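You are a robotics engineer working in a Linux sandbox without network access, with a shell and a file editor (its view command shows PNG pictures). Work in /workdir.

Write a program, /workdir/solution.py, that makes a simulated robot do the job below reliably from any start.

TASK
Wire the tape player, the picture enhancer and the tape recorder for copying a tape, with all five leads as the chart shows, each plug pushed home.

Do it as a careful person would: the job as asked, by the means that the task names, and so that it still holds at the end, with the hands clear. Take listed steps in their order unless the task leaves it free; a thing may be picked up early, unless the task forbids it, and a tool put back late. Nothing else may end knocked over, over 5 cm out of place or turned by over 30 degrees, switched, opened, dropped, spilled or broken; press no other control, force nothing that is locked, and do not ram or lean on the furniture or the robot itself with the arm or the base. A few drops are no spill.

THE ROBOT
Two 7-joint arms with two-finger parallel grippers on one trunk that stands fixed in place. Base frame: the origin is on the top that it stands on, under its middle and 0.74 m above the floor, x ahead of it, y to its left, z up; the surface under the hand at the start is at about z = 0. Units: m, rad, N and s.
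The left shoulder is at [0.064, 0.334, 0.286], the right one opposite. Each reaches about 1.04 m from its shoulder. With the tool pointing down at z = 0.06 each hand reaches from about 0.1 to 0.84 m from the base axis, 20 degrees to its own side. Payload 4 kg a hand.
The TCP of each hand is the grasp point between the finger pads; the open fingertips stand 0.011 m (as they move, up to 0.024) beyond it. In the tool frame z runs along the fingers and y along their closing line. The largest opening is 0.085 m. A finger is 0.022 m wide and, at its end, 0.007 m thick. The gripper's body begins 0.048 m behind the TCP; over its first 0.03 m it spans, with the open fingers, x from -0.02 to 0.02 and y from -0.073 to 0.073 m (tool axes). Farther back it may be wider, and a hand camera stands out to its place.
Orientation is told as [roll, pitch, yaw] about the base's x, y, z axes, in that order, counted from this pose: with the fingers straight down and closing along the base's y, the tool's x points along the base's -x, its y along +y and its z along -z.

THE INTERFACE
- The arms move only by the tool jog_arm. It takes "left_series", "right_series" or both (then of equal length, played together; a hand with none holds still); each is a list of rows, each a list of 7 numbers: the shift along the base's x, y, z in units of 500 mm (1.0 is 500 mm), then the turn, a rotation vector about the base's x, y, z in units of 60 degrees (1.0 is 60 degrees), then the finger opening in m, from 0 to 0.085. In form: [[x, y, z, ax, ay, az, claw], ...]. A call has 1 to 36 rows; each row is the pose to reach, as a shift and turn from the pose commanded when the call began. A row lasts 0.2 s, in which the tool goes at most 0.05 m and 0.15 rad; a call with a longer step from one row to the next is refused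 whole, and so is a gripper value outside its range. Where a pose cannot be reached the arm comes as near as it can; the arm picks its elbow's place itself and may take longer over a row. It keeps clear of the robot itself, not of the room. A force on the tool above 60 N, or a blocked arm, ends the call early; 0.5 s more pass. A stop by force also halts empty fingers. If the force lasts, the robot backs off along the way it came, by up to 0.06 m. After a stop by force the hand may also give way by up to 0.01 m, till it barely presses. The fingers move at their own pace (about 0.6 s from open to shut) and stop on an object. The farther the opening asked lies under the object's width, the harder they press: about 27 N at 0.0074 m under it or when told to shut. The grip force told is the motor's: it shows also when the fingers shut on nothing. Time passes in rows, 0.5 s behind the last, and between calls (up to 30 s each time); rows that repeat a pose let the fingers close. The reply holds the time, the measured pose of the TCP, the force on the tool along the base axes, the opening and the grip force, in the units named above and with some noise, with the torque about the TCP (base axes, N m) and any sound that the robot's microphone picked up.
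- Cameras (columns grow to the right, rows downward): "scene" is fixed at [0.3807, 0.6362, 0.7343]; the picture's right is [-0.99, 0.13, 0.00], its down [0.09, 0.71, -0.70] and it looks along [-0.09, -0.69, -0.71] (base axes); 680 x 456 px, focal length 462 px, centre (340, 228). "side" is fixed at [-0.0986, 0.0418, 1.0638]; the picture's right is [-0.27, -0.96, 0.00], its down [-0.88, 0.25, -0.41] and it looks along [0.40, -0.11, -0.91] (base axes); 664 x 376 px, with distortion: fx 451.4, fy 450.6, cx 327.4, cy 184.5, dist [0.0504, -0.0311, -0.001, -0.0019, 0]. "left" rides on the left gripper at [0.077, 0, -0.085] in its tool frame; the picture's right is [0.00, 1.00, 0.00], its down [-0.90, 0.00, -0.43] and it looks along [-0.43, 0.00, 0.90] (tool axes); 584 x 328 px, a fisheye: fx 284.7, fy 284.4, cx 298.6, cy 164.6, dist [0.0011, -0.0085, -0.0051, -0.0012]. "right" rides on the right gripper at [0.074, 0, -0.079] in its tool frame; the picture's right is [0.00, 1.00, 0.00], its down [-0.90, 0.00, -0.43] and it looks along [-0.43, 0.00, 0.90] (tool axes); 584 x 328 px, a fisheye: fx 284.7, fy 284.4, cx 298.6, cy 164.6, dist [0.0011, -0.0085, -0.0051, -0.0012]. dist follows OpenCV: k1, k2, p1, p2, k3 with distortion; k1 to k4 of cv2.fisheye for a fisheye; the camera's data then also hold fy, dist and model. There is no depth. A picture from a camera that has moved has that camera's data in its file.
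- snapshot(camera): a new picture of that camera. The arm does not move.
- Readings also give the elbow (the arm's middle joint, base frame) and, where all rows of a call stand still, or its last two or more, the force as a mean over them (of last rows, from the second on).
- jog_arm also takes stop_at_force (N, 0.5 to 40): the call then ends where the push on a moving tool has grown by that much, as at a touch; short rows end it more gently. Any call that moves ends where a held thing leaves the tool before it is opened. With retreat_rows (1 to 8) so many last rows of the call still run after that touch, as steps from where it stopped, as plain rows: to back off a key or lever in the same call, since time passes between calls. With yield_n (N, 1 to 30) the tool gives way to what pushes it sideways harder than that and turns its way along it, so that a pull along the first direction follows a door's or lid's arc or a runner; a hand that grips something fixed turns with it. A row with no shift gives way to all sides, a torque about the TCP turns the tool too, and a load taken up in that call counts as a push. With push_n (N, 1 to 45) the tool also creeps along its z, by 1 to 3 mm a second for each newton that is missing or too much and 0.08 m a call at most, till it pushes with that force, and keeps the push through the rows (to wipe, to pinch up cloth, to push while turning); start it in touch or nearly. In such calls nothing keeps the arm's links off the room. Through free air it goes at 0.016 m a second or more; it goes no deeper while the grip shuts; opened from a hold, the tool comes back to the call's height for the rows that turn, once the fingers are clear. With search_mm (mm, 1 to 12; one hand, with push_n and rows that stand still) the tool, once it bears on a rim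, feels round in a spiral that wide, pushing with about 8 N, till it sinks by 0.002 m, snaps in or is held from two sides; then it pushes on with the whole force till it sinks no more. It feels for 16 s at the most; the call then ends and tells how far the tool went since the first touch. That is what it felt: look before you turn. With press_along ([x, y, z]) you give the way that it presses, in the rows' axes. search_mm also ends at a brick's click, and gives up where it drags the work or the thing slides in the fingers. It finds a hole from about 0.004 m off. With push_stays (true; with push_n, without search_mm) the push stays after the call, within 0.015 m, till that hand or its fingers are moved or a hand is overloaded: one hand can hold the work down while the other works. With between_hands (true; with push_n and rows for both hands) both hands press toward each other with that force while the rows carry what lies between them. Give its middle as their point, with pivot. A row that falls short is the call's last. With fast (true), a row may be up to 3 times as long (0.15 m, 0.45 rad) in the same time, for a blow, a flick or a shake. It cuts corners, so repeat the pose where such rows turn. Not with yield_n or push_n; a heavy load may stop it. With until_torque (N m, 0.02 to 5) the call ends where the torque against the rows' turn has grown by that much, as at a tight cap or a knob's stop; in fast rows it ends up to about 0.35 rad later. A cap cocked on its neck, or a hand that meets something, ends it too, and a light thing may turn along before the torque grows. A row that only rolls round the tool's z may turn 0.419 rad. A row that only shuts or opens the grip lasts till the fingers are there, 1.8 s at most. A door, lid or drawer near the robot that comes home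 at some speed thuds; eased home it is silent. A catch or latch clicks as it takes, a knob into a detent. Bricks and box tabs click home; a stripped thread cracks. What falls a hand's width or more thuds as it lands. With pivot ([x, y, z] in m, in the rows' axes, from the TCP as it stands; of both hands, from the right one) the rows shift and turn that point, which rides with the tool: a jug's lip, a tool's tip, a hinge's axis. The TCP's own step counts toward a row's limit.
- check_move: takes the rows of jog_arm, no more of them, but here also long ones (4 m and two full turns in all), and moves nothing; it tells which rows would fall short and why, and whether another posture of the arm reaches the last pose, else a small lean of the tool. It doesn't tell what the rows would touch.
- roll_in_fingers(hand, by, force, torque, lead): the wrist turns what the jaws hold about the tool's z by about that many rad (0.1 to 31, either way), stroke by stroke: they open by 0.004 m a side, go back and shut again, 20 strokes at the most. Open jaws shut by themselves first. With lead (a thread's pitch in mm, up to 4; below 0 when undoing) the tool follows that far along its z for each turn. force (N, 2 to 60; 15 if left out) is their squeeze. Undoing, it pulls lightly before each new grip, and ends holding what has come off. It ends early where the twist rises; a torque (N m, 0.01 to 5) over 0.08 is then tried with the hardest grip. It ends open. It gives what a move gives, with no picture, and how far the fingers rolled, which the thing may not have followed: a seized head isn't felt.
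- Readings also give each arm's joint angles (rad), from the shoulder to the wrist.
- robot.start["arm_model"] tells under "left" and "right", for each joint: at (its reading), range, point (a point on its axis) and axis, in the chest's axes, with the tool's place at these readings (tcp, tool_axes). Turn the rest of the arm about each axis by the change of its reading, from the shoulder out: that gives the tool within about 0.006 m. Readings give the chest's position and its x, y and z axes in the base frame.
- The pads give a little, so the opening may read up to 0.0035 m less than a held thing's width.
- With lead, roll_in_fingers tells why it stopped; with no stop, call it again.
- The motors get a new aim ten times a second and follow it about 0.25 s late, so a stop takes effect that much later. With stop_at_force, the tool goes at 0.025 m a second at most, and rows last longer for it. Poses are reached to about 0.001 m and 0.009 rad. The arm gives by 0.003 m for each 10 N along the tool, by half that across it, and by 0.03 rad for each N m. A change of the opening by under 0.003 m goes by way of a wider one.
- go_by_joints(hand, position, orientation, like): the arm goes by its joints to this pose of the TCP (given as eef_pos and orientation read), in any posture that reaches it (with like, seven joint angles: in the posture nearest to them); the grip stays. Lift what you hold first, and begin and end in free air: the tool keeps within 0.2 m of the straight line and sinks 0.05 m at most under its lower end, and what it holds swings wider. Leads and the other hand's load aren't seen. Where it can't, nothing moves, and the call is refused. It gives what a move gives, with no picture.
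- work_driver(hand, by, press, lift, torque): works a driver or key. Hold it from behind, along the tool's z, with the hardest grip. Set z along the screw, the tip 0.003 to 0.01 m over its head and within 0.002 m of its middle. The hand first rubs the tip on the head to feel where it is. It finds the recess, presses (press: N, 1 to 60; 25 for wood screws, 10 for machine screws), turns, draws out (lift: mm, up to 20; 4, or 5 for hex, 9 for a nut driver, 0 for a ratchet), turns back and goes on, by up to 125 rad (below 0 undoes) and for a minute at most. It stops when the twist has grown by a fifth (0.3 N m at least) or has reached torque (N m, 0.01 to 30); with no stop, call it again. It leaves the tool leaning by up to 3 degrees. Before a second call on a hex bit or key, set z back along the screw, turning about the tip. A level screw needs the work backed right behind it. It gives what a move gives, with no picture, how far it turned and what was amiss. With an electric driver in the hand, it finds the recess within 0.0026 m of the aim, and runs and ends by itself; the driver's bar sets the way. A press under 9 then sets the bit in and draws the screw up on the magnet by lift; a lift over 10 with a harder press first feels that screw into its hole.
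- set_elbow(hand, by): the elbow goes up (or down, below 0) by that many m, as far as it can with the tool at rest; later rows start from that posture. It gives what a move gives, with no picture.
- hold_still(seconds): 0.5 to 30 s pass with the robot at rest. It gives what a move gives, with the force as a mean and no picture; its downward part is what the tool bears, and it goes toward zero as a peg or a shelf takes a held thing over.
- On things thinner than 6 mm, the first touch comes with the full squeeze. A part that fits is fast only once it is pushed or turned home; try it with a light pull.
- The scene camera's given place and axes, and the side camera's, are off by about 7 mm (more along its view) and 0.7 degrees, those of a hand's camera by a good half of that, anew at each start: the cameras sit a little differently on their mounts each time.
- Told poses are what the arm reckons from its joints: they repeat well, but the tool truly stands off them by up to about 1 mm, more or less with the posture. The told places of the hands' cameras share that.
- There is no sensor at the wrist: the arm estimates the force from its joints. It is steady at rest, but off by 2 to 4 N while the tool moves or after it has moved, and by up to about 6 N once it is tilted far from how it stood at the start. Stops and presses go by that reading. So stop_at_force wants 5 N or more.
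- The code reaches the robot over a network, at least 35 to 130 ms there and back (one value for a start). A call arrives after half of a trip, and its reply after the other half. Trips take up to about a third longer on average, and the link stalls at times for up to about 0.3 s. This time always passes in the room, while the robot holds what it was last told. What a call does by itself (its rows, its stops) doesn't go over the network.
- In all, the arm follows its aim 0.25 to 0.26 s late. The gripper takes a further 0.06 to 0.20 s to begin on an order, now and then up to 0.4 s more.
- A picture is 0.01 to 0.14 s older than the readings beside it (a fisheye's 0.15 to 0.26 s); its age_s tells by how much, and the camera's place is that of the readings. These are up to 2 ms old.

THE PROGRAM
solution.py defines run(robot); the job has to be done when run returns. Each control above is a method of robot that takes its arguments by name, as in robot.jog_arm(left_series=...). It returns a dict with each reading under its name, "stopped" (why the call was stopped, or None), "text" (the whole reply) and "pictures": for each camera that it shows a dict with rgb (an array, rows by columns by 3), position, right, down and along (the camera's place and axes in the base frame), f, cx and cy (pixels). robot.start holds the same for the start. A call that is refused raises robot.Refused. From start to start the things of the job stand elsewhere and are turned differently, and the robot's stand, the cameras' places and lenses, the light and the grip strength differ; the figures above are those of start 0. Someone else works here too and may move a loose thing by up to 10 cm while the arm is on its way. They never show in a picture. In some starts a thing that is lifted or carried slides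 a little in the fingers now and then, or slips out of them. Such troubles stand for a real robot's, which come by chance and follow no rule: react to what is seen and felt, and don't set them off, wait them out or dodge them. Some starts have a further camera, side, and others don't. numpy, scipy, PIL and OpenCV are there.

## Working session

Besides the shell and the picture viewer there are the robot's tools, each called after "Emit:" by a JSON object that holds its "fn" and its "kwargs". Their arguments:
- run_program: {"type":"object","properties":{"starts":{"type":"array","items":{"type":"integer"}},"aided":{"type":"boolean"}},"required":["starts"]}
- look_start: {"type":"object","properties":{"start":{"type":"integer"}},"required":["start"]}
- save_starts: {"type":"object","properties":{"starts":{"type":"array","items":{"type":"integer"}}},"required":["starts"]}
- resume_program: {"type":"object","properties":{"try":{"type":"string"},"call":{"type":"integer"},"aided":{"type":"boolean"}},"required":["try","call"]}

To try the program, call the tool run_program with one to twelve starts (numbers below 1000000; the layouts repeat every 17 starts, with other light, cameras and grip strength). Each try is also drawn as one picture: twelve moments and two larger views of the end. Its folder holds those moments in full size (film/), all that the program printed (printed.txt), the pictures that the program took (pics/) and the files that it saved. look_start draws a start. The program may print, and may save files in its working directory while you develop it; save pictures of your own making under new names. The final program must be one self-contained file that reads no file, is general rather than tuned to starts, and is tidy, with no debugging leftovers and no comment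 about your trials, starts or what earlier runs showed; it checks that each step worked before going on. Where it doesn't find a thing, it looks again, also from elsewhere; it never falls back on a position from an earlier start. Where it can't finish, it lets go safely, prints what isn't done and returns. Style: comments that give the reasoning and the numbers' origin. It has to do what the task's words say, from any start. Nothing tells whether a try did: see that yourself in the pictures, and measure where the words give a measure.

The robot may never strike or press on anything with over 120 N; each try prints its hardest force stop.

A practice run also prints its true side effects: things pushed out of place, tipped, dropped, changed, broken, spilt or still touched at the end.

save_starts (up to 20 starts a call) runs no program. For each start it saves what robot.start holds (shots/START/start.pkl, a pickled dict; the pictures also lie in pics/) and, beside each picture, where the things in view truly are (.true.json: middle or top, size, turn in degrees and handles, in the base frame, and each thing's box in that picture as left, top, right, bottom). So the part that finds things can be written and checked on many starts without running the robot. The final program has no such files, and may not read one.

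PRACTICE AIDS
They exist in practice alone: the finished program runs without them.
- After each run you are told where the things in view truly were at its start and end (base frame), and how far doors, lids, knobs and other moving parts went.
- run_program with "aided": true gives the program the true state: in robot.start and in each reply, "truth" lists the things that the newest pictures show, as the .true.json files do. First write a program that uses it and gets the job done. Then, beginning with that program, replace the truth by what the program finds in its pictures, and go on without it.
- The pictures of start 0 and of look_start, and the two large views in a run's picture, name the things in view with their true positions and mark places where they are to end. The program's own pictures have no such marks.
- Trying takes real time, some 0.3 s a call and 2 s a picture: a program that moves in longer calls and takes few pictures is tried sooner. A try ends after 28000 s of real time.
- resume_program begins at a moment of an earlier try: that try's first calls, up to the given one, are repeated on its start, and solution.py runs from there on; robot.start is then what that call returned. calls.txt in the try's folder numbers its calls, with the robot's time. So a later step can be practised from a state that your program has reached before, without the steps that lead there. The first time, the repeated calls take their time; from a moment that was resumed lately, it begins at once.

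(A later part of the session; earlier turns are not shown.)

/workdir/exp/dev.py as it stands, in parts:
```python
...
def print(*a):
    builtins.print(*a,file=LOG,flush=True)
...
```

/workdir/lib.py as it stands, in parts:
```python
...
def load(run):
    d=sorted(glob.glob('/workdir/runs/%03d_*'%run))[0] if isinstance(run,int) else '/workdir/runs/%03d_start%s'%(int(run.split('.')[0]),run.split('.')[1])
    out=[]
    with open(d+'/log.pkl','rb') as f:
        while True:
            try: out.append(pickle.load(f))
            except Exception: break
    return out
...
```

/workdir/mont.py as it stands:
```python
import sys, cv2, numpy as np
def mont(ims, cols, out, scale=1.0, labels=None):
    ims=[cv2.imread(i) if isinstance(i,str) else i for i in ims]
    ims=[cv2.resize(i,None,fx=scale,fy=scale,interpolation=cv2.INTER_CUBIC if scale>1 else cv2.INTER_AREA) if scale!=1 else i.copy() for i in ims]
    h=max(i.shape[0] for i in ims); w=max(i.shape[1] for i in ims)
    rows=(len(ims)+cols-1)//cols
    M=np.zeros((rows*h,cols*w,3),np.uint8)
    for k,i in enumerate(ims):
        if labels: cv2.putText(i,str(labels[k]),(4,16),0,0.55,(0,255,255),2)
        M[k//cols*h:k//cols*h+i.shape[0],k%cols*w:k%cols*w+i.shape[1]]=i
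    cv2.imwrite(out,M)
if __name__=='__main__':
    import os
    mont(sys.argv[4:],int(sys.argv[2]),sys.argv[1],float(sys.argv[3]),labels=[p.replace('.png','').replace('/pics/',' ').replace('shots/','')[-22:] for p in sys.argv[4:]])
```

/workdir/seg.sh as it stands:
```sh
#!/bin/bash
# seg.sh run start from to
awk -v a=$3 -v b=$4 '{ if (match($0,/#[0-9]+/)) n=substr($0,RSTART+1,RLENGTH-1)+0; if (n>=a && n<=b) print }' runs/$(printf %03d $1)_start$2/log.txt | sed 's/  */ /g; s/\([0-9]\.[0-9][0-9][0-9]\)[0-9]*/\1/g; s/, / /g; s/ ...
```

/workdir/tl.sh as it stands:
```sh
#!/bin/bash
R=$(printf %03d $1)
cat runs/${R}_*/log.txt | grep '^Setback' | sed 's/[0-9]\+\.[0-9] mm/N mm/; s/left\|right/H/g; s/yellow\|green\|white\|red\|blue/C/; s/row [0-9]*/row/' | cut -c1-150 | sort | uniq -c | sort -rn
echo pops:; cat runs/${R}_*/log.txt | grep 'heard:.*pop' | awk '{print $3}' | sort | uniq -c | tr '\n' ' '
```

Emit:
{"fn": "run_program", "kwargs": {"starts": [21,22,23,24,25,26,27,28,29,31,32,19], "aided": true}}

```text
start 21: the program ran to its end; ended at 724 s after 315 calls; force stops 0; side effects: none; picture: runs/013_start21/film.png
truly, at the start (base frame, m): yellow lead middle [0.375, 0.256, 0.002]; yellow plug middle [0.374, 0.428, 0.007], turned 4.0 degrees; yellow plug middle [0.376, 0.085, 0.007], turned 5.0 degrees; green lead middle [0.338, -0.253, 0.002]; green plug middle [0.353, -0.082, 0.007], turned 1.0 degrees; green plug middle [0.322, -0.423, 0.007], turned 1.0 degrees; white lead middle [0.308, 0.075, 0.003]; white plug middle [0.311, 0.404, 0.006], turned 2.0 degrees; white plug middle [0.232, -0.242, 0.007], turned 152.0 degrees; red lead middle [0.313, -0.016, 0.003]; red plug middle [0.295, 0.312, 0.006], turned 5.0 degrees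; red plug middle [0.352, -0.342, 0.007], turned -151.0 degrees; blue lead middle [0.235, 0.015, 0.002]; blue plug middle [0.212, 0.418, 0.007], turned 12.0 degrees; blue plug middle [0.259, -0.389, 0.006], turned 5.0 degrees; tape player middle [0.499, 0.231, 0.038], turned -88.0 degrees
truly, at the end (base frame, m): yellow lead middle [0.431, 0.091, 0.154]; yellow plug middle [0.45, 0.154, 0.089], turned -101.0 degrees; yellow plug middle [0.478, 0.021, 0.075], turned 67.0 degrees; green lead middle [0.454, -0.105, 0.093]; green plug middle [0.482, -0.04, 0.074], turned 35.0 degrees; green plug middle [0.47, -0.161, 0.089], turned -83.0 degrees; white lead middle [0.418, 0.022, 0.078]; white plug middle [0.445, 0.254, 0.089], turned -99.0 degrees; white plug middle [0.471, -0.211, 0.089], turned -68.0 degrees; red lead middle [0.42, -0.024, 0.077]; red plug middle [0.447, 0.204, 0.089], turned -100.0 degrees; red plug middle [0.472, -0.261, 0.09], turned -169.0 degrees; blue lead middle [0.414, -0.006, 0.069]; blue plug middle [0.443, 0.304, 0.087], turned -95.0 degrees; blue plug middle [0.473, -0.311, 0.087], turned -111.0 degrees
seated 10 tries [2, 1, 1, 2, 1, 1, 1, 2, 1, 1] wall 1227

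start 22: the program ran to its end; ended at 981 s after 445 calls; force stops 0; side effects: none; picture: runs/013_start22/film.png
truly, at the start (base frame, m): yellow lead middle [0.35, 0.235, 0.002]; yellow plug middle [0.339, 0.407, 0.007], turned 7.0 degrees; yellow plug middle [0.362, 0.064, 0.007], turned 12.0 degrees; green lead middle [0.298, -0.154, 0.007]; green plug middle [0.382, -0.014, 0.006], turned 141.0 degrees; green plug middle [0.314, -0.309, 0.006], turned 27.0 degrees; white lead middle [0.341, 0.084, 0.007]; white plug middle [0.299, 0.387, 0.006], turned -2.0 degrees; white plug middle [0.256, -0.189, 0.008], turned -89.0 degrees; red lead middle [0.315, -0.13, 0.002]; red plug middle [0.283, 0.2, 0.006], turned 4.0 degrees; red plug middle [0.348, -0.459, 0.007], turned 10.0 degrees; blue lead middle [0.24, -0.088, 0.002]; blue plug middle [0.276, 0.315, 0.007], turned 3.0 degrees; blue plug middle [0.203, -0.49, 0.006], turned -4.0 degrees; tape player middle [0.507, 0.206, 0.038], turned -92.0 degrees
truly, at the end (base frame, m): yellow lead middle [0.44, 0.071, 0.1]; yellow plug middle [0.451, 0.133, 0.089], turned -105.0 degrees; yellow plug middle [0.455, 0.009, 0.074], turned -46.0 degrees; green lead middle [0.425, -0.144, 0.096]; green plug middle [0.455, -0.052, 0.076], turned -49.0 degrees; green plug middle [0.455, -0.171, 0.09], turned 35.0 degrees; white lead middle [0.437, 0.018, 0.113]; white plug middle [0.455, 0.233, 0.089], turned -131.0 degrees; white plug middle [0.454, -0.221, 0.089], turned -138.0 degrees; red lead middle [0.409, -0.049, 0.078]; red plug middle [0.453, 0.183, 0.089], turned -122.0 degrees; red plug middle [0.452, -0.271, 0.089], turned -64.0 degrees; blue lead middle [0.401, -0.021, 0.07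]; blue plug middle [0.456, 0.283, 0.087], turned -101.0 degrees; blue plug middle [0.451, -0.321, 0.087], turned -95.0 degrees
seated 10 tries [1, 2, 1, 3, 1, 5, 1, 1, 1, 1] wall 1833

start 23: the program ran to its end; ended at 682 s after 296 calls; force stops 0; side effects: none; picture: runs/013_start23/film.png
truly, at the start (base frame, m): yellow lead middle [0.385, 0.194, 0.002]; yellow plug middle [0.426, 0.361, 0.007], turned -10.0 degrees; yellow plug middle [0.344, 0.027, 0.007], turned -9.0 degrees; green lead middle [0.385, -0.302, 0.002]; green plug middle [0.379, -0.13, 0.007], turned 7.0 degrees; green plug middle [0.391, -0.473, 0.007], turned 6.0 degrees; white lead middle [0.332, -0.123, 0.002]; white plug middle [0.35, 0.207, 0.006], turned 168.0 degrees; white plug middle [0.333, -0.455, 0.006], turned 1.0 degrees; red lead middle [0.295, -0.034, 0.002]; red plug middle [0.331, 0.295, 0.007], turned -6.0 degrees; red plug middle [0.259, -0.364, 0.007], turned 2.0 degrees; blue lead middle [0.216, -0.195, 0.002]; blue plug middle [0.211, 0.209, 0.007], turned 9.0 degrees; blue plug middle [0.221, -0.599, 0.006], turned 2.0 degrees; tape recorder middle [0.51, -0.288, 0.038], turned -92.0 degrees
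truly, at the end (base frame, m): yellow lead middle [0.458, 0.047, 0.11]; yellow plug middle [0.456, 0.078, 0.089], turned 18.0 degrees; yellow plug middle [0.458, -0.041, 0.074], turned 3.0 degrees; green lead middle [0.412, -0.155, 0.131]; green plug middle [0.455, -0.101, 0.074], turned 64.0 degrees; green plug middle [0.459, -0.211, 0.092], turned 22.0 degrees; white lead middle [0.406, -0.05, 0.078]; white plug middle [0.461, 0.179, 0.09], turned 49.0 degrees; white plug middle [0.458, -0.261, 0.089], turned -72.0 degrees; red lead middle [0.407, -0.079, 0.087]; red plug middle [0.458, 0.128, 0.089], turned -120.0 degrees; red plug middle [0.455, -0.311, 0.089], turned -153.0 degrees; blue lead middle [0.403, -0.076, 0.07]; blue plug middle [0.463, 0.228, 0.087], turned -102.0 degrees; blue plug middle [0.453, -0.361, 0.087], turned -85.0 degrees
seated 10 tries [1, 1, 2, 2, 1, 1, 1, 1, 1, 1] wall 1198

start 24: the program ran to its end; ended at 821 s after 362 calls; force stops 0; side effects: none; picture: runs/013_start24/film.png
truly, at the start (base frame, m): yellow lead middle [0.334, 0.212, 0.007]; yellow plug middle [0.368, 0.381, 0.006], turned -13.0 degrees; yellow plug middle [0.287, 0.048, 0.006], turned 162.0 degrees; green lead middle [0.382, -0.22, 0.002]; green plug middle [0.353, -0.051, 0.007], turned 15.0 degrees; green plug middle [0.41, -0.39, 0.007], turned 14.0 degrees; white lead middle [0.319, 0.029, 0.003]; white plug middle [0.305, 0.358, 0.006], turned -3.0 degrees; white plug middle [0.311, -0.298, 0.006], turned 169.0 degrees; red lead middle [0.315, -0.067, 0.002]; red plug middle [0.38, 0.257, 0.007], turned -13.0 degrees; red plug middle [0.278, -0.395, 0.007], turned 1.0 degrees; blue lead middle [0.218, 0.126, 0.002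]; blue plug middle [0.19, 0.53, 0.007], turned 12.0 degrees; blue plug middle [0.246, -0.277, 0.006], turned 5.0 degrees; tape player middle [0.499, 0.258, 0.038], turned -89.0 degrees
truly, at the end (base frame, m): yellow lead middle [0.444, 0.111, 0.169]; yellow plug middle [0.448, 0.182, 0.089], turned -6.0 degrees; yellow plug middle [0.438, 0.066, 0.074], turned 163.0 degrees; green lead middle [0.41, -0.064, 0.16]; green plug middle [0.443, 0.006, 0.076], turned 136.0 degrees; green plug middle [0.438, -0.113, 0.089], turned -55.0 degrees; white lead middle [0.391, 0.056, 0.076]; white plug middle [0.446, 0.281, 0.089], turned -114.0 degrees; white plug middle [0.44, -0.163, 0.089], turned -47.0 degrees; red lead middle [0.403, 0.005, 0.077]; red plug middle [0.447, 0.231, 0.089], turned -96.0 degrees; red plug middle [0.442, -0.213, 0.089], turned -69.0 degrees; blue lead middle [0.393, 0.034, 0.073]; blue plug middle [0.444, 0.331, 0.087], turned -82.0 degrees; blue plug middle [0.444, -0.263, 0.087], turned 64.0 degrees
seated 10 tries [1, 2, 2, 1, 2, 1, 1, 1, 2, 2] wall 1321

start 25: the program ran to its end; ended at 721 s after 301 calls; force stops 0; side effects: none; picture: runs/013_start25/film.png
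truly, at the start (base frame, m): yellow lead middle [0.365, 0.202, 0.002]; yellow plug middle [0.363, 0.373, 0.007], turned 13.0 degrees; yellow plug middle [0.367, 0.03, 0.007], turned 2.0 degrees; green lead middle [0.397, -0.167, 0.002]; green plug middle [0.41, 0.005, 0.007], turned 1.0 degrees; green plug middle [0.383, -0.338, 0.007], turned -1.0 degrees; white lead middle [0.311, -0.016, 0.002]; white plug middle [0.323, 0.313, 0.007], turned 113.0 degrees; white plug middle [0.301, -0.347, 0.007], turned 0.0 degrees; red lead middle [0.349, -0.092, 0.003]; red plug middle [0.274, 0.222, 0.006], turned 29.0 degrees; red plug middle [0.378, -0.421, 0.006], turned -175.0 degrees; blue lead middle [0.247, -0.119, 0.002]; blue plug middle [0.239, 0.285, 0.007], turned 9.0 degrees; blue plug middle [0.255, -0.523, 0.006], turned 2.0 degrees; tape recorder middle [0.511, -0.246, 0.038], turned -86.0 degrees
truly, at the end (base frame, m): yellow lead middle [0.467, 0.099, 0.108]; yellow plug middle [0.458, 0.129, 0.089], turned 10.0 degrees; yellow plug middle [0.483, 0.016, 0.075], turned -13.0 degrees; green lead middle [0.431, -0.116, 0.147]; green plug middle [0.486, -0.044, 0.074], turned 128.0 degrees; green plug middle [0.453, -0.176, 0.09], turned -61.0 degrees; white lead middle [0.41, -0.001, 0.076]; white plug middle [0.448, 0.228, 0.089], turned -90.0 degrees; white plug middle [0.457, -0.226, 0.09], turned -75.0 degrees; red lead middle [0.42, -0.053, 0.079]; red plug middle [0.453, 0.178, 0.089], turned -121.0 degrees; red plug middle [0.46, -0.275, 0.089], turned -87.0 degrees; blue lead middle [0.404, -0.027, 0.072]; blue plug middle [0.443, 0.278, 0.087], turned -102.0 degrees; blue plug middle [0.464, -0.325, 0.088], turned -123.0 degrees
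seated 10 tries [1, 1, 3, 1, 1, 1, 1, 2, 1, 1] wall 1146

start 26: the program ran to its end; ended at 762 s after 314 calls; force stops 0; side effects: none; picture: runs/013_start26/film.png
truly, at the start (base frame, m): yellow lead middle [0.36, 0.13, 0.002]; yellow plug middle [0.394, 0.295, 0.007], turned -21.0 degrees; yellow plug middle [0.357, -0.041, 0.007], turned 3.0 degrees; green lead middle [0.326, -0.28, 0.003]; green plug middle [0.352, -0.113, 0.007], turned -82.0 degrees; green plug middle [0.34, -0.449, 0.007], turned 130.0 degrees; white lead middle [0.34, 0.072, 0.002]; white plug middle [0.342, 0.403, 0.007], turned -2.0 degrees; white plug middle [0.341, -0.26, 0.006], turned 1.0 degrees; red lead middle [0.289, -0.004, 0.002]; red plug middle [0.303, 0.327, 0.007], turned 0.0 degrees; red plug middle [0.275, -0.336, 0.007], turned 4.0 degrees; blue lead middle [0.215, -0.087, 0.002]; blue plug middle [0.227, 0.317, 0.007], turned 7.0 degrees; blue plug middle [0.202, -0.491, 0.006], turned -1.0 degrees; tape recorder middle [0.518, -0.3, 0.038], turned -90.0 degrees
truly, at the end (base frame, m): yellow lead middle [0.434, 0.034, 0.171]; yellow plug middle [0.443, 0.101, 0.089], turned -128.0 degrees; yellow plug middle [0.439, -0.029, 0.074], turned 3.0 degrees; green lead middle [0.451, -0.153, 0.171]; green plug middle [0.443, -0.09, 0.075], turned 72.0 degrees; green plug middle [0.465, -0.225, 0.089], turned -79.0 degrees; white lead middle [0.412, -0.037, 0.08]; white plug middle [0.446, 0.201, 0.089], turned -67.0 degrees; white plug middle [0.465, -0.275, 0.089], turned -80.0 degrees; red lead middle [0.41, -0.081, 0.087]; red plug middle [0.444, 0.151, 0.089], turned -105.0 degrees; red plug middle [0.465, -0.325, 0.089],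 turned 149.0 degrees; blue lead middle [0.412, -0.062, 0.069]; blue plug middle [0.447, 0.251, 0.087], turned -117.0 degrees; blue plug middle [0.465, -0.375, 0.087], turned -166.0 degrees
seated 10 tries [2, 1, 1, 1, 1, 1, 1, 1, 1, 2] wall 1288

start 27: the program ran to its end; ended at 864 s after 377 calls; force stops 0; side effects: none; picture: runs/013_start27/film.png
truly, at the start (base frame, m): yellow lead middle [0.37, 0.25, 0.002]; yellow plug middle [0.37, 0.422, 0.007], turned 3.0 degrees; yellow plug middle [0.37, 0.078, 0.007], turned 4.0 degrees; green lead middle [0.361, -0.157, 0.002]; green plug middle [0.342, 0.014, 0.007], turned 18.0 degrees; green plug middle [0.375, -0.328, 0.007], turned 7.0 degrees; white lead middle [0.339, 0.124, 0.002]; white plug middle [0.285, 0.451, 0.007], turned -172.0 degrees; white plug middle [0.398, -0.203, 0.007], turned 8.0 degrees; red lead middle [0.247, 0.029, 0.002]; red plug middle [0.193, 0.356, 0.007], turned 12.0 degrees; red plug middle [0.3, -0.298, 0.007], turned 17.0 degrees; blue lead middle [0.309, -0.078, 0.002]; blue plug middle [0.295, 0.326, 0.007], turned 10.0 degrees; blue plug middle [0.323, -0.481, 0.006], turned 3.0 degrees; tape recorder middle [0.52, -0.202, 0.038], turned -89.0 degrees
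truly, at the end (base frame, m): yellow lead middle [0.473, 0.126, 0.166]; yellow plug middle [0.446, 0.201, 0.089], turned -23.0 degrees; yellow plug middle [0.46, 0.066, 0.074], turned -72.0 degrees; green lead middle [0.43, -0.092, 0.117]; green plug middle [0.457, 0.006, 0.078], turned 66.0 degrees; green plug middle [0.465, -0.128, 0.089], turned 54.0 degrees; white lead middle [0.417, 0.059, 0.103]; white plug middle [0.459, 0.299, 0.089], turned 76.0 degrees; white plug middle [0.466, -0.178, 0.089], turned 116.0 degrees; red lead middle [0.42, 0.009, 0.075]; red plug middle [0.452, 0.25, 0.089], turned -98.0 degrees; red plug middle [0.467, -0.229, 0.09], turned -95.0 degrees; blue lead middle [0.42, 0.033, 0.072]; blue plug middle [0.465, 0.349, 0.087], turned -87.0 degrees; blue plug middle [0.469, -0.278, 0.087], turned -73.0 degrees
seated 10 tries [1, 2, 2, 1, 1, 3, 1, 1, 1, 1] wall 1327

start 28: the program ran to its end; ended at 1653 s after 890 calls; force stops 0; side effects: none; picture: runs/013_start28/film.png
truly, at the start (base frame, m): yellow lead middle [0.371, 0.212, 0.002]; yellow plug middle [0.363, 0.383, 0.007], turned 6.0 degrees; yellow plug middle [0.38, 0.04, 0.007], turned 8.0 degrees; green lead middle [0.346, -0.175, 0.002]; green plug middle [0.338, -0.004, 0.007], turned 9.0 degrees; green plug middle [0.355, -0.347, 0.007], turned 7.0 degrees; white lead middle [0.309, 0.059, 0.002]; white plug middle [0.292, 0.39, 0.007], turned 17.0 degrees; white plug middle [0.325, -0.272, 0.006], turned 4.0 degrees; red lead middle [0.219, 0.01, 0.002]; red plug middle [0.164, 0.336, 0.007], turned 13.0 degrees; red plug middle [0.282, -0.315, 0.007], turned 6.0 degrees; blue lead middle [0.252, -0.109, 0.003]; blue plug middle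 [0.21, 0.275, 0.006], turned 31.0 degrees; blue plug middle [0.202, -0.503, 0.006], turned 176.0 degrees; tape recorder middle [0.488, -0.252, 0.038], turned -90.0 degrees
truly, at the end (base frame, m): yellow lead middle [0.473, 0.081, 0.087]; yellow plug middle [0.441, 0.062, 0.009], turned -22.0 degrees; yellow plug middle [0.459, 0.151, 0.089], turned -46.0 degrees; green lead middle [0.407, -0.125, 0.12]; green plug middle [0.465, -0.045, 0.074], turned 145.0 degrees; green plug middle [0.435, -0.177, 0.089], turned -94.0 degrees; white lead middle [0.414, 0.015, 0.085]; white plug middle [0.459, 0.251, 0.089], turned -98.0 degrees; white plug middle [0.435, -0.227, 0.089], turned -77.0 degrees; red lead middle [0.403, -0.03, 0.076]; red plug middle [0.459, 0.201, 0.089], turned -102.0 degrees; red plug middle [0.435, -0.277, 0.089], turned -122.0 degrees; blue lead middle [0.407, -0.018, 0.075]; blue plug middle [0.459, 0.301, 0.087], turned -107.0 degrees; blue plug middle [0.436, -0.327, 0.087], turned -116.0 degrees
seated 9 tries [3, 14, 1, 2, 1, 1, 1, 1, 1, 1] wall 2383

start 29: the program ran to its end; ended at 640 s after 286 calls; force stops 0; side effects: none; picture: runs/013_start29/film.png
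truly, at the start (base frame, m): yellow lead middle [0.363, 0.226, 0.002]; yellow plug middle [0.353, 0.397, 0.007], turned 7.0 degrees; yellow plug middle [0.373, 0.054, 0.007], turned 8.0 degrees; green lead middle [0.388, -0.181, 0.002]; green plug middle [0.393, -0.009, 0.007], turned 3.0 degrees; green plug middle [0.382, -0.352, 0.007], turned 2.0 degrees; white lead middle [0.318, 0.107, 0.002]; white plug middle [0.312, 0.438, 0.007], turned 8.0 degrees; white plug middle [0.325, -0.225, 0.006], turned 2.0 degrees; red lead middle [0.221, 0.012, 0.003]; red plug middle [0.258, 0.341, 0.006], turned -4.0 degrees; red plug middle [0.192, -0.317, 0.006], turned 177.0 degrees; blue lead middle [0.2, -0.066, 0.002]; blue plug middle [0.136, 0.328, 0.007], turned 12.0 degrees; blue plug middle [0.225, -0.457, 0.006], turned -14.0 degrees; tape recorder middle [0.509, -0.233, 0.038], turned -94.0 degrees
truly, at the end (base frame, m): yellow lead middle [0.455, 0.081, 0.172]; yellow plug middle [0.465, 0.145, 0.09], turned -95.0 degrees; yellow plug middle [0.462, 0.037, 0.075], turned 119.0 degrees; green lead middle [0.454, -0.085, 0.17]; green plug middle [0.463, -0.024, 0.075], turned 65.0 degrees; green plug middle [0.461, -0.155, 0.089], turned -57.0 degrees; white lead middle [0.419, 0.027, 0.075]; white plug middle [0.465, 0.245, 0.089], turned -108.0 degrees; white plug middle [0.458, -0.204, 0.089], turned -56.0 degrees; red lead middle [0.419, -0.028, 0.075]; red plug middle [0.465, 0.195, 0.089], turned -78.0 degrees; red plug middle [0.454, -0.255, 0.09], turned -136.0 degrees; blue lead middle [0.414, -0.006, 0.072]; blue plug middle [0.465, 0.295, 0.087], turned -109.0 degrees; blue plug middle [0.451, -0.304, 0.087], turned -93.0 degrees
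seated 10 tries [1, 1, 2, 1, 1, 1, 1, 1, 2, 1] wall 1060

start 31: the program ran to its end; ended at 789 s after 317 calls; force stops 0; side effects: none; picture: runs/013_start31/film.png
truly, at the start (base frame, m): yellow lead middle [0.304, 0.319, 0.002]; yellow plug middle [0.315, 0.491, 0.007], turned -1.0 degrees; yellow plug middle [0.292, 0.148, 0.007], turned 1.0 degrees; green lead middle [0.306, -0.152, 0.002]; green plug middle [0.352, 0.013, 0.007], turned -10.0 degrees; green plug middle [0.261, -0.318, 0.007], turned -12.0 degrees; white lead middle [0.255, 0.18, 0.002]; white plug middle [0.262, 0.511, 0.007], turned 6.0 degrees; white plug middle [0.248, -0.152, 0.006], turned 0.0 degrees; red lead middle [0.231, 0.006, 0.002]; red plug middle [0.238, 0.337, 0.007], turned 1.0 degrees; red plug middle [0.224, -0.326, 0.007], turned 6.0 degrees; blue lead middle [0.188, 0.019, 0.002]; blue plug middle [0.234, 0.42, 0.007], turned 2.0 degrees; blue plug middle [0.142, -0.382, 0.006], turned -6.0 degrees; tape recorder middle [0.465, -0.158, 0.038], turned -89.0 degrees
truly, at the end (base frame, m): yellow lead middle [0.426, 0.201, 0.119]; yellow plug middle [0.409, 0.241, 0.089], turned 29.0 degrees; yellow plug middle [0.438, 0.108, 0.074], turned 7.0 degrees; green lead middle [0.391, -0.02, 0.145]; green plug middle [0.451, 0.049, 0.074], turned 136.0 degrees; green plug middle [0.411, -0.084, 0.089], turned -59.0 degrees; white lead middle [0.38, 0.105, 0.078]; white plug middle [0.407, 0.341, 0.089], turned -78.0 degrees; white plug middle [0.413, -0.134, 0.09], turned -68.0 degrees; red lead middle [0.372, 0.053, 0.075]; red plug middle [0.407, 0.291, 0.09], turned -115.0 degrees; red plug middle [0.413, -0.184, 0.089], turned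 -71.0 degrees; blue lead middle [0.371, 0.078, 0.072]; blue plug middle [0.406, 0.391, 0.087], turned -86.0 degrees; blue plug middle [0.414, -0.234, 0.087], turned -151.0 degrees
seated 10 tries [3, 1, 1, 1, 1, 1, 1, 1, 1, 1] wall 1338

start 32: the program ran to its end; ended at 940 s after 374 calls; force stops 0; side effects: none; picture: runs/013_start32/film.png
truly, at the start (base frame, m): yellow lead middle [0.33, 0.181, 0.002]; yellow plug middle [0.327, 0.353, 0.007], turned 5.0 degrees; yellow plug middle [0.334, 0.009, 0.007], turned 6.0 degrees; green lead middle [0.26, -0.286, 0.002]; green plug middle [0.241, -0.117, 0.007], turned 8.0 degrees; green plug middle [0.277, -0.455, 0.007], turned 4.0 degrees; white lead middle [0.276, -0.061, 0.003]; white plug middle [0.282, 0.268, 0.006], turned 171.0 degrees; white plug middle [0.285, -0.391, 0.006], turned 3.0 degrees; red lead middle [0.263, -0.152, 0.003]; red plug middle [0.293, 0.176, 0.006], turned -2.0 degrees; red plug middle [0.237, -0.473, 0.006], turned -167.0 degrees; blue lead middle [0.216, -0.016, 0.002]; blue plug middle [0.238, 0.387, 0.007], turned 5.0 degrees; blue plug middle [0.194, -0.42, 0.006], turned -2.0 degrees; tape recorder middle [0.441, -0.286, 0.038], turned -91.0 degrees
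truly, at the end (base frame, m): yellow lead middle [0.398, 0.065, 0.125]; yellow plug middle [0.388, 0.1, 0.089], turned -110.0 degrees; yellow plug middle [0.409, -0.031, 0.074], turned -147.0 degrees; green lead middle [0.389, -0.18, 0.101]; green plug middle [0.421, -0.09, 0.074], turned -168.0 degrees; green plug middle [0.39, -0.21, 0.09], turned 178.0 degrees; white lead middle [0.371, -0.026, 0.094]; white plug middle [0.387, 0.2, 0.089], turned -36.0 degrees; white plug middle [0.388, -0.26, 0.089], turned -124.0 degrees; red lead middle [0.372, -0.068, 0.091]; red plug middle [0.387, 0.149, 0.09], turned -43.0 degrees; red plug middle [0.387, -0.31, 0.089], turned -169.0 degrees; blue lead middle [0.351, -0.054, 0.076]; blue plug middle [0.387, 0.25, 0.087], turned -100.0 degrees; blue plug middle [0.386, -0.36, 0.087], turned -150.0 degrees
seated 10 tries [2, 1, 2, 2, 2, 2, 1, 2, 1, 2] wall 1622

start 19: the program ran to its end; ended at 695 s after 288 calls; force stops 0; side effects: none; picture: runs/013_start19/film.png
truly, at the start (base frame, m): yellow lead middle [0.29, 0.216, 0.002]; yellow plug middle [0.274, 0.387, 0.007], turned 9.0 degrees; yellow plug middle [0.306, 0.045, 0.007], turned 10.0 degrees; green lead middle [0.267, -0.177, 0.002]; green plug middle [0.256, -0.005, 0.007], turned 9.0 degrees; green plug middle [0.277, -0.348, 0.007], turned 7.0 degrees; white lead middle [0.202, 0.007, 0.002]; white plug middle [0.198, 0.339, 0.007], turned 8.0 degrees; white plug middle [0.205, -0.324, 0.006], turned 2.0 degrees; red lead middle [0.227, 0.082, 0.002]; red plug middle [0.215, 0.414, 0.007], turned 5.0 degrees; red plug middle [0.239, -0.249, 0.007], turned 10.0 degrees; blue lead middle [0.157, 0.026, 0.002]; blue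 plug middle [0.144, 0.43, 0.007], turned 10.0 degrees; blue plug middle [0.17, -0.378, 0.006], turned 3.0 degrees; wiring chart middle [0.579, 0.035, 0.186], turned -90.0 degrees
truly, at the end (base frame, m): yellow lead middle [0.372, 0.113, 0.172]; yellow plug middle [0.364, 0.176, 0.09], turned 8.0 degrees; yellow plug middle [0.384, 0.062, 0.075], turned 28.0 degrees; green lead middle [0.352, -0.065, 0.165]; green plug middle [0.385, 0.001, 0.075], turned 155.0 degrees; green plug middle [0.369, -0.12, 0.09], turned -77.0 degrees; white lead middle [0.321, 0.046, 0.077]; white plug middle [0.356, 0.276, 0.089], turned -40.0 degrees; white plug middle [0.37, -0.171, 0.089], turned -72.0 degrees; red lead middle [0.324, 0.015, 0.082]; red plug middle [0.36, 0.226, 0.089], turned -102.0 degrees; red plug middle [0.371, -0.22, 0.089], turned 172.0 degrees; blue lead middle [0.317, 0.022, 0.074]; blue plug middle [0.353, 0.326, 0.087], turned -111.0 degrees; blue plug middle [0.372, -0.27, 0.089], turned -19.0 degrees
seated 10 tries [2, 1, 1, 1, 1, 1, 1, 1, 2, 2] wall 1148
```

```bash
cd /workdir && python3 sm.py 13; ./tl.sh 13
```

```text
START 19
  #14 yellow p1 (274 387 6) h95 t0 SHIFT l r0 l-50 k0 st13>(260 387 8) s68 c0.6
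  #206 blue p1 (145 427 6) h91 t0 SHIFT l r0 l-50 k0 st7>(235 526 8) s135 c0.5
  #246 blue r1 (174 -218 6) h-97 t0 SEAT r r0 l58 k0 s-90 c1.6 !robot refused: it found no w
START 21
  #14 yellow p1 (373 430 6) h90 t0 SHIFT l r0 l-25 k0 st13>(373 524 8) s90 c0.2
  #105 green e1 (346 -92 8) h87 t-5 SEAT r r0 l32 k12 s165 c1.8 !fingers, 2.5 mm apart
  #224 red r1 (388 -282 9) h-117 t-9 SHIFT r r60 l25 k0 st62>(339 -237 11) s-113 c1.4
START 22
  #34 yellow e1 (361 35 6) h-100 t0 SHIFT l r0 l-25 k0 st13>(334 8 8) s-113 c0.4
  #98 green e1 (385 -21 6) h92 t0 SHIFT r r0 l-50 k25 st62>(379 -69 8) s135 c2.2
  #119 green e2 (355 -27 6) h125 t0 SHIFT l r0 l-25 k0 st19>(346 -32 8) s135 c0.4
  #184 white r1 (370 -128 18) h-174 t-20 SEAT l r0 l22 k0 s165 c3.4 !plug did not snap in.
  #220 white r2 (354 -132 19) h113 t-44 SEAT r r0 l50 k12 s-60 c1.2 !lead is caught.
  #244 white r3 (351 -139 6) h56 t0 g4 FREE l r0 l25 k0 st19>(265 286 8) s128 c1.5
  #290 white r4 (351 -139 6) h67 t0 SHIFT r r30 l25 k0 st86>(311 -125 8) s112 c1.6
START 23
  #56 green r1 (389 -474 6) h-88 t0 SHIFT r r0 l0 k0 st7>(306 -520 8) s-113 c0.6
  #92 green e1 (392 -114 12) h0 t-27 g3 SHIFT r r0 l25 k0 st50>(324 -250 11) s-135 c1.0 !lead is caught.
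START 24
  #39 yellow e1 (295 109 12) h-98 t-17 SEAT l r0 l58 k-12 s-90 c0.4 !plug is not where it was mea
  #80 green r1 (409 -389 6) h-80 t0 SHIFT r r0 l0 k0 st7>(341 -436 8) s-90 c0.8
  #118 green e1 (374 -36 12) h3 t-26 g3 SEAT r r-30 l50 k0 s165 c0.7
  #146 red p1 (381 258 6) h74 t0 SHIFT l r0 l25 k-25 st62>(335 186 8) s68 c2.0
  #259 blue p1 (191 528 6) h93 t0 SHIFT l r0 l-25 k0 st13>(272 528 8) s112 c0.2
  #293 blue r1 (231 -253 6) h-86 t0 SEAT r r0 l58 k0 s-75 c0.9 !plug did not snap in.
START 25
  #56 green r1 (383 -338 6) h-94 t0 SHIFT r r0 l-25 k-25 st19>(329 -332 8) s-90 c2.6 !fingers came down on somethi
  #73 green r2 (384 -338 6) h-94 t0 SHIFT l r0 l50 k25 st74>(330 -345 8) s-90 c2.4
  #196 red r1 (378 -406 6) h-88 t0 SHIFT l r0 l50 k25 st13>(324 -325 8) s-90 c1.2
START 26
  #14 yellow p1 (395 295 10) h67 t4 SHIFT r r0 l25 k-25 st98>(381 386 8) s90 c2.5
  #249 blue r1 (204 -432 6) h-96 t0 SEAT r r0 l58 k-12 s-120 c1.5 !plug did not snap in.
START 27
  #35 yellow e1 (387 29 6) h-103 t0 SHIFT l r0 l-50 k-25 st19>(270 169 8) s-135 c1.9
  #142 white r1 (397 -203 6) h-82 t0 SHIFT r r0 l50 k0 st86>(342 -135 8) s-67 c1.9
  #160 white r2 (387 -197 6) h-28 t0 SEAT r r0 l58 k-12 s-90 c1.0 !fingers, 6.8 mm apart POP
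START 28
  #14 yellow p1 (363 386 11) h92 t0 SEAT r r0 l58 k-24 s135 c1.9 !fingers, 0.0 mm apart
  #43 yellow p2 (377 -19 6) h-112 t0 SHIFT l r0 l-25 k0 st7>(238 44 8) s-135 c0.5
  #103 yellow e1 (438 61 16) h-178 t-44 g3 SHIFT l r90 l50 k0 st98>(505 78 70) s-90 c2.0 !no clear way for left arm.
  #128 yellow e2 (441 61 11) h-176 t10 g13 !no way to take yellow plug w
  #225 yellow e3 (438 66 12) h34 t-32 g6 !no way to take yellow plug w
  #279 yellow e4 (452 129 125) h-94 t-66 g14 SHIFT l r30 l0 k0 st7>(359 29 10) s-67 c0.8 !plug is not where it was mea
  #384 yellow e5 (432 62 13) h-158 t41 g7 !no way to take yellow plug w
  #422 yellow e6 (430 63 20) h-155 t82 !no way to take yellow plug w
  #428 green e1 (328 -56 6) h76 t0 SHIFT r r0 l25 k0 st74>(355 -63 11) s90 c1.3
  #470 yellow e7 (437 60 26) h176 t-50 g5 SHIFT l r0 l25 k0 st74>(343 81 11) s-90 c1.4 !fingers, 0.0 mm apart
  #521 yellow e8 (480 51 91) h-148 t72 g3 SHIFT l r180 l-25 k0 st7>(507 -22 70) s-90 c0.6 !plug is not where it was mea
  #576 yellow e9 (469 72 86) h152 t77 g5 SHIFT l r-90 l-50 k0 st13>(348 32 11) s-113 c0.4 !plug is not where it was mea
  #606 yellow e10 (440 64 12) h22 t-29 g8 !no way to take yellow plug w
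  #655 yellow e11 (443 63 11) h175 t16 !no way to take yellow plug w
  #683 yellow e12 (463 71 68) h164 t66 g4 SHIFT l r-30 l-50 k0 st7>(322 41 8) s-158 c1.1 !plug is not where it was mea
  #707 yellow e13 (436 62 13) h-167 t32 g10 !no way to take yellow plug w
  #803 yellow e14 (439 60 21) h-27 t-30 !no way to take yellow plug w
START 29
  #55 green r1 (381 -352 6) h-92 t0 SHIFT r r0 l-25 k-25 st7>(314 -344 8) s-90 c2.0
  #211 blue p1 (136 326 6) h95 t0 SHIFT l r0 l50 k0 st86>(270 218 8) s68 c2.0
START 31
  #15 yellow p1 (316 492 10) h86 t1 SEAT r r0 l58 k-24 s-165 c3.9 !plug did not snap in.
  #48 yellow p2 (307 472 6) h0 t0 SHIFT l r0 l-25 k0 st19>(388 627 8) s90 c0.6
START 32
  #14 yellow p1 (326 354 6) h90 t0 SHIFT l r0 l-25 k0 st13>(272 462 8) s112 c0.3
  #73 green r1 (277 -457 6) h-88 t0 SEAT l r0 l58 k12 s180 c3.0 !no clear way for left arm.
  #102 green e1 (252 -131 6) h101 t0 SEAT l r0 l32 k12 s165 c1.8 !plug did not snap in.
  #153 red p1 (288 171 6) h83 t0 SHIFT l r0 l25 k0 st122>(259 -38 8) s68 c1.9
  #193 white r1 (282 -354 9) h-105 t10 SHIFT l r0 l0 k0 st7>(255 -333 8) s-90 c0.7
  #255 red r1 (279 -413 6) h-108 t0 SHIFT l r0 l25 k25 st7>(295 -284 8) s-67 c1.1
  #320 blue r1 (191 -372 6) h-94 t0 SEAT r r0 l58 k-12 s-120 c1.7 !arm has no room for that mov
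      8 Setback: no way to take the C plug where it lies.
      5 Setback: the plug is not where it was measuC.
      5 Setback: the plug did not snap in.
      4 Setback: the fingers, N mm apart, do not hold the lead as they should.
      2 Setback: the lead is caught.
      2 Setback: no clear way for the H arm.
      1 Setback: the robot refused: it found no way there; nothing moved.
      1 Setback: the fingers came down on something.
      1 Setback: the arm has no room for that move.
pops:
      1 take 
```

View /workdir/runs/013_start27/film.png

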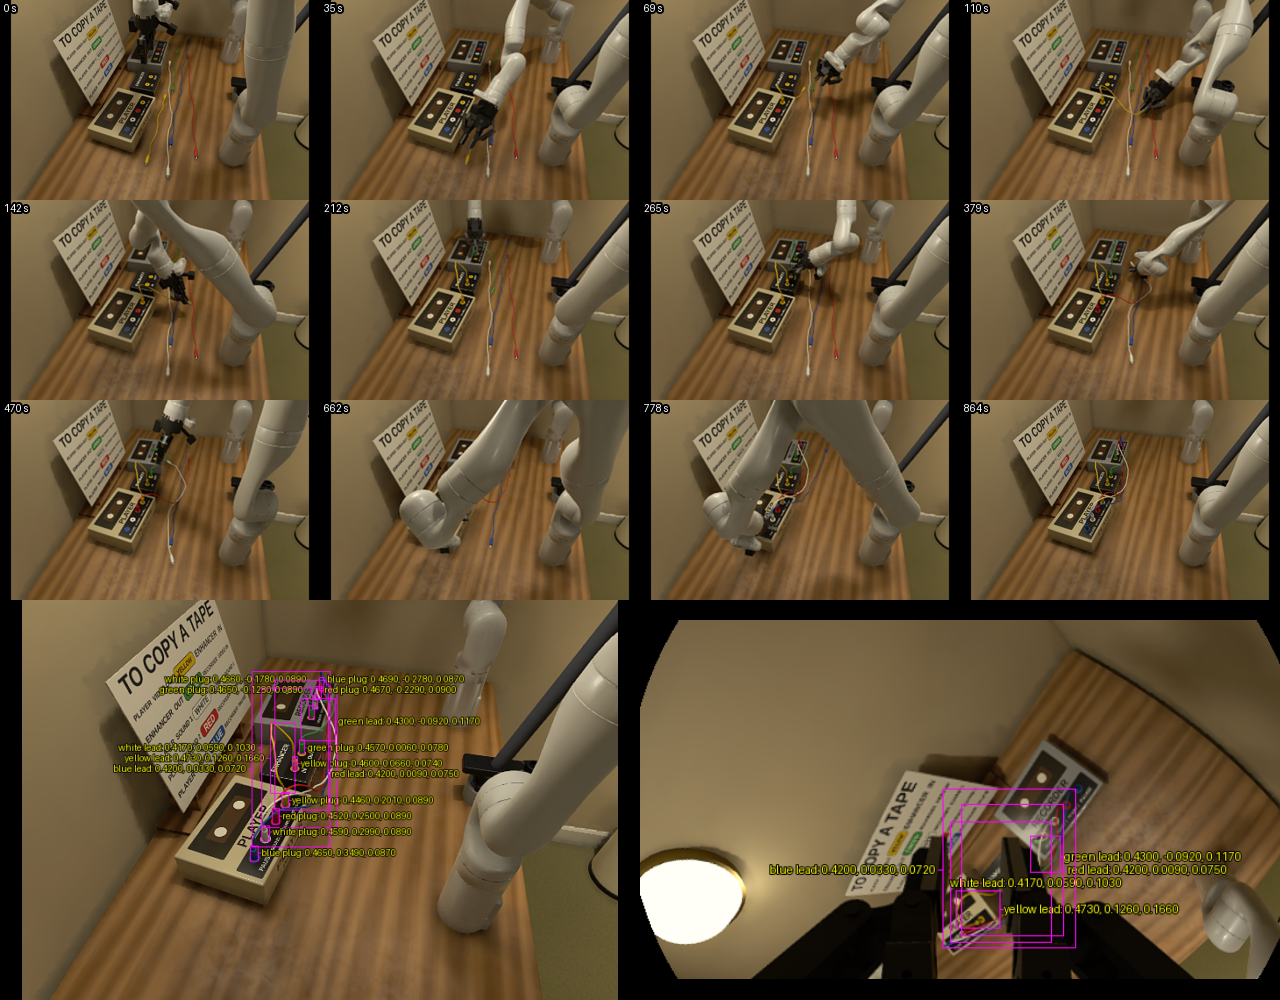

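```bash
cd /workdir && cat > t1.py <<'E'
from lib import *
for run,col,y in (('13.27','green',0.006),('13.23','green',-0.211),('13.19','blue',-0.27),('13.22','green',-0.052),('13.24','green',0.006)):
    print(run); last=None
    for name,n,kw,r in load(run):
        if name=='snapshot':
            for t in r.get('truth',[]):
                if t['name']==col+' plug' and abs(t['centre'][1]-y)<0.01 and t['centre'][2]>0.05:
                    k=(round(t['centre'][2],3),t['yaw'])
                    if k!=last: print('  ',n,t['centre'],t.get('size'),t['yaw'],t.get('tilt'))
                    last=k
        elif name not in('note','start') and 'heard' in r['text']: print('  ',n,re.findall('heard:.*',r['text']))
E
python3 t1.py | head -120
```

```text
13.27
   33 ['heard: snap']
   75 ['heard: snap']
   96 ['heard: snap']
   117 [0.458, 0.006, 0.095] [0.013, 0.013, 0.048] 69.0 1
   119 ['heard: snap']
   125 [0.457, 0.007, 0.074] [0.013, 0.013, 0.048] 68.0 0
   140 ['heard: snap']
   178 ['heard: pop']
   179 [0.455, 0.001, 0.075] [0.013, 0.013, 0.048] 67.0 19
   189 [0.457, 0.005, 0.078] [0.013, 0.013, 0.048] 66.0 5
   235 ['heard: snap']
   263 ['heard: snap']
   291 ['heard: snap']
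   314 ['heard: snap']
   336 ['heard: snap']
   362 ['heard: snap']
13.23
   33 ['heard: snap']
   54 ['heard: snap']
   88 [0.458, -0.21, 0.11] [0.013, 0.013, 0.048] 24.0 3
   90 ['heard: snap']
   95 [0.46, -0.211, 0.089] [0.013, 0.013, 0.048] 23.0 2
   127 [0.458, -0.211, 0.092] [0.013, 0.013, 0.048] 22.0 4
   150 ['heard: snap']
   172 ['heard: snap']
   190 ['heard: snap']
   212 ['heard: snap']
   234 ['heard: snap']
   254 ['heard: snap']
   282 ['heard: snap']
13.19
   48 ['heard: snap']
   75 ['heard: snap']
   96 ['heard: snap']
   116 ['heard: snap']
   138 ['heard: snap']
   157 ['heard: snap']
   180 ['heard: snap']
   204 ['heard: snap']
   244 ['heard: snap']
   270 [0.373, -0.271, 0.113] [0.013, 0.013, 0.052] -20.0 4
   272 ['heard: snap']
   279 [0.372, -0.27, 0.089] [0.013, 0.013, 0.052] -19.0 2
13.22
   32 ['heard: snap']
   74 ['heard: snap']
   96 ['heard: snap']
   156 [0.455, -0.051, 0.095] [0.013, 0.013, 0.048] -41.0 1
   159 ['heard: snap']
   165 [0.455, -0.051, 0.075] [0.013, 0.013, 0.048] -42.0 2
   182 ['heard: snap']
   207 [0.455, -0.052, 0.075] [0.013, 0.013, 0.048] -44.0 3
   248 [0.455, -0.052, 0.076] [0.013, 0.013, 0.048] -49.0 4
   331 ['heard: snap']
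   355 ['heard: snap']
   383 ['heard: snap']
   403 ['heard: snap']
   430 ['heard: snap']
13.24
   37 ['heard: snap']
   78 ['heard: snap']
   116 ['heard: snap']
   142 [0.443, 0.006, 0.095] [0.013, 0.013, 0.048] 137.0 0
   144 ['heard: snap']
   150 [0.443, 0.006, 0.076] [0.013, 0.013, 0.048] 137.0 0
   185 ['heard: snap']
   206 ['heard: snap']
   227 ['heard: snap']
   255 [0.443, 0.006, 0.076] [0.013, 0.013, 0.048] 136.0 0
   257 ['heard: snap']
   291 ['heard: snap']
   348 ['heard: snap']
```

```bash
cd /workdir && ./seg.sh 13 24 138 151 | cut -c1-200; ./seg.sh 13 19 268 280 | cut -c1-200; ./seg.sh 13 27 176 240 'close_views|get_ready' | cut -c1-200
```

```text
 #138 take right [0.365 -0.026 0.033] F [-1.2 2.0 3.0] gap 0.023
 #139 take right [0.365 -0.026 0.033] F [-1.17 1.91 2.81] gap 0.012
 #140 carry_out right [0.365 -0.027 0.098] F [-1.9 0.6 -0.6] gap 0.012
 #141 carry_out right [0.425 0.010 0.111] F [-2.0 -0.7 0.8] gap 0.012
 #143 push_home right [0.425 0.010 0.112] F [-1.8 -0.7 0.9] gap 0.012
 #144 push_home right [0.425 0.010 0.091] F [0.7 1.7 -4.5] gap 0.012 heard: snap TOUCH r14
 #145 carry_out right [0.425 0.010 0.091] F [-0.75 0.04 0.94] gap 0.023
 #146 carry_out right [0.356 0.029 0.183] F [-0.5 -0.4 -0.2] gap 0.024
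== #146 t324 red ('player' 'SOUND 2') 1
 guess #146 red [0.378 0.255 0.006] head 74 match 0.81
 #147 close_views go_ left [0.483 0.289 0.435] F [2.1 0.6 0.4] gap 0.024
 #148 close_views go_ left [0.361 0.274 0.158] F [2.1 0.9 0.9] gap 0.024
 #149 close_views left [0.361 0.274 0.159] F [1.84 0.8 0.59] gap 0.024
 #151 close_views right [0.352 -0.328 0.718] F [-1.7 -0.7 -0.5] gap 0.024
 #268 carry_out right [0.176 -0.200 0.175] F [-6.0 0.9 -2.0] gap 0.012
 #269 carry_out right [0.384 -0.281 0.131] F [-1.6 1.2 1.0] gap 0.012
 #271 push_home right [0.384 -0.281 0.131] F [-1.4 1.6 0.8] gap 0.012
 #272 push_home right [0.383 -0.280 0.107] F [-2.2 1.1 -5.9] gap 0.012 heard: snap TOUCH r16
 #273 carry_out right [0.383 -0.280 0.107] F [-0.26 1.27 0.2] gap 0.024
 #274 carry_out right [0.411 -0.307 0.183] F [-0.3 0.9 -0.4] gap 0.024
 REVIEW #274 enhancer
 #275 review right [0.351 -0.328 0.719] F [2.3 1.4 0.5] gap 0.024
 #276 review left [0.339 0.331 0.322] F [1.6 -1.6 0.2] gap 0.024
 #277 review left [0.389 0.030 0.225] F [0.8 0.8 0.5] gap 0.024
 #278 review left [0.389 0.031 0.225] F [0.88 0.57 0.4] gap 0.024
 seated 10 snaps 10 pops 0
 REVIEW #279 player
 #280 review left [0.362 0.249 0.240] F [2.4 -1.3 0.7] gap 0.024
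 #176 get_ready go_ right [0.498 -0.044 0.490] F [1.5 3.7 0.6] gap 0.023
 #177 get_ready go_ right [0.375 -0.178 0.175] F [9.3 12.2 -5.2] gap 0.026
 #178 take right [0.370 -0.191 0.050] F [3.2 6.1 3.8] gap 0.028 heard: pop
 #180 take right [0.373 -0.185 0.022] F [2.7 5.5 5.8] gap 0.029
 #181 take right [0.373 -0.183 0.022] F [3.94 7.37 6.48] gap 0.006
 #182 lay_back right [0.375 -0.179 0.024] F [1.01 2.48 3.28] gap 0.028
 #183 lay_back right [0.372 -0.188 0.171] F [1.7 2.0 0.6] gap 0.028
Setback: the fingers 6.8 mm apart do not hold the lead as they should.
 REVIEW #183 enhancer
 #184 review go_ right [0.372 -0.188 0.291] F [0.7 2.2 -1.0] gap 0.028
 #185 review go_ right [0.351 -0.328 0.719] F [0.1 1.2 0.2] gap 0.028
 #186 review left [0.345 0.038 0.265] F [-1.0 0.1 -0.1] gap 0.023
 #187 review go_ left [0.345 0.038 0.265] F [-1.3 1.5 0.6] gap 0.023
 #188 review left [0.345 0.038 0.264] F [-1.49 1.47 0.71] gap 0.023
 #190 review left [0.395 0.084 0.194] F [-1.4 -0.9 -0.2] gap 0.023
 #191 review left [0.395 0.085 0.194] F [-1.33 -1.1 -0.02] gap 0.023
 #193 review left [0.302 -0.011 0.225] F [-2.6 0.4 -0.4] gap 0.023
 #194 review left [0.301 -0.011 0.226] F [-2.69 0.34 -0.39] gap 0.023
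 seated 5 snaps 5 pops 1
 REVIEW #195 player
 #196 review go_ left [0.335 0.226 0.279] F [-1.5 -0.2 1.6] gap 0.023
 #197 review left [0.335 0.226 0.279] F [-1.64 -0.23 1.64] gap 0.023
 #199 review left [0.377 0.300 0.285] F [-1.5 -1.3 1.8] gap 0.023
 #200 review left [0.377 0.300 0.285] F [-1.35 -1.34 1.88] gap 0.023
 #202 review left [0.387 0.236 0.289] F [-1.3 0.5 -0.7] gap 0.023
 #203 review left [0.378 0.159 0.288] F [-0.9 0.4 0.5] gap 0.023
 #204 review go_ left [0.379 0.160 0.288] F [-0.5 -0.4 0.9] gap 0.023
 #205 review left [0.379 0.16 0.288] F [-0.37 -0.18 0.95] gap 0.023
 seated 5 snaps 5 pops 1
 REVIEW #206 recorder
 #207 review right [0.347 -0.129 0.280] F [0.3 1.4 0.8] gap 0.028
 #208 review right [0.348 -0.129 0.281] F [0.41 1.44 1.15] gap 0.028
 seated 4 snaps 5 pops 1
== #209 t475 green ('recorder' 'VIDEO IN') 2
 #210 survey right [0.227 -0.137 0.267] F [1.4 -0.4 2.5] gap 0.028
 #211 survey right [0.228 -0.137 0.267] F [1.26 -0.39 2.38] gap 0.028
 guess #212 green [ 0.478 -0.033 0.006] head -101 match 0.44
 #213 close_views right [0.347 -0.039 0.211] F [1.3 0.8 1.3] gap 0.028
 #214 close_views right [0.347 -0.039 0.211] F [1.54 0.66 1.16] gap 0.028
 #216 close_views right [0.500 -0.080 0.245] F [-0.6 2.2 1.4] gap 0.028
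 #217 close_views right [0.501 -0.081 0.244] F [0.38 1.12 1.04] gap 0.028
 guess #218 green [ 0.482 -0.201 0.081] head 6 match 0.64
 #219 close_views right [0.472 -0.187 0.184] F [0.6 1.4 0.5] gap 0.028
 #220 close_views right [0.472 -0.187 0.185] F [0.61 1.31 0.59] gap 0.028
 #222 close_views right [0.436 -0.166 0.176] F [-0.3 0.1 0.7] gap 0.028
 #223 close_views right [0.436 -0.167 0.176] F [-0.15 0.35 0.81] gap 0.028
 PLUG #224 [ 0.484 -0.200 0.083] head 5 tilt -5 match 0.69 err [1. 1.5 0.9] yaw -125.0 tilt 82
 SEAT left roll 0 lean 50 skew 0 rev 0 st 0.019 side -135 to [ 0.466 -0.127 0.095] cost 0.68
 #225 get_ready right [0.350 -0.329 0.719] F [1.6 1.8 0.6] gap 0.028
 #226 get_ready go_ left [0.471 -0.201 0.157] F [-0.8 0.0 0.7] gap 0.023
 #227 take left [0.471 -0.201 0.127] F [-0.1 0.8 1.7] gap 0.023
 #229 take left [0.469 -0.202 0.103] F [-0.2 1.6 1.1] gap 0.023
 #230 take left [0.469 -0.202 0.103] F [-0.36 1.36 0.93] gap 0.012
 #231 carry_out left [0.468 -0.201 0.127] F [-0.7 0.0 -2.2] gap 0.012
 #232 carry_out left [0.453 -0.139 0.126] F [-0.9 0.4 1.0] gap 0.012
 #234 push_home left [0.453 -0.139 0.126] F [-0.9 0.4 0.9] gap 0.012
 #235 push_home left [0.452 -0.141 0.104] F [-3.5 -0.2 12.7] gap 0.012 heard: snap
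 #236 carry_out left [0.452 -0.141 0.104] F [-0.05 -0.95 1.47] gap 0.023
 #237 carry_out left [0.403 -0.189 0.187] F [0.2 -0.6 -0.1] gap 0.023
== #237 t529 white ('recorder' 'SOUND 1') 3
 guess #237 white [ 0.387 -0.196 0.007 ] head -28 match 0.80
 #238 close_views left [0.350 0.328 0.719] F [0.5 -0.7 -0.8] gap 0.023
 #239 close_views right [0.415 -0.230 0.358] F [2.2 -0.1 1.0] gap 0.028
 #240 close_views right [0.335 -0.191 0.106] F [-0.1 0.2 2.0] gap 0.028
```

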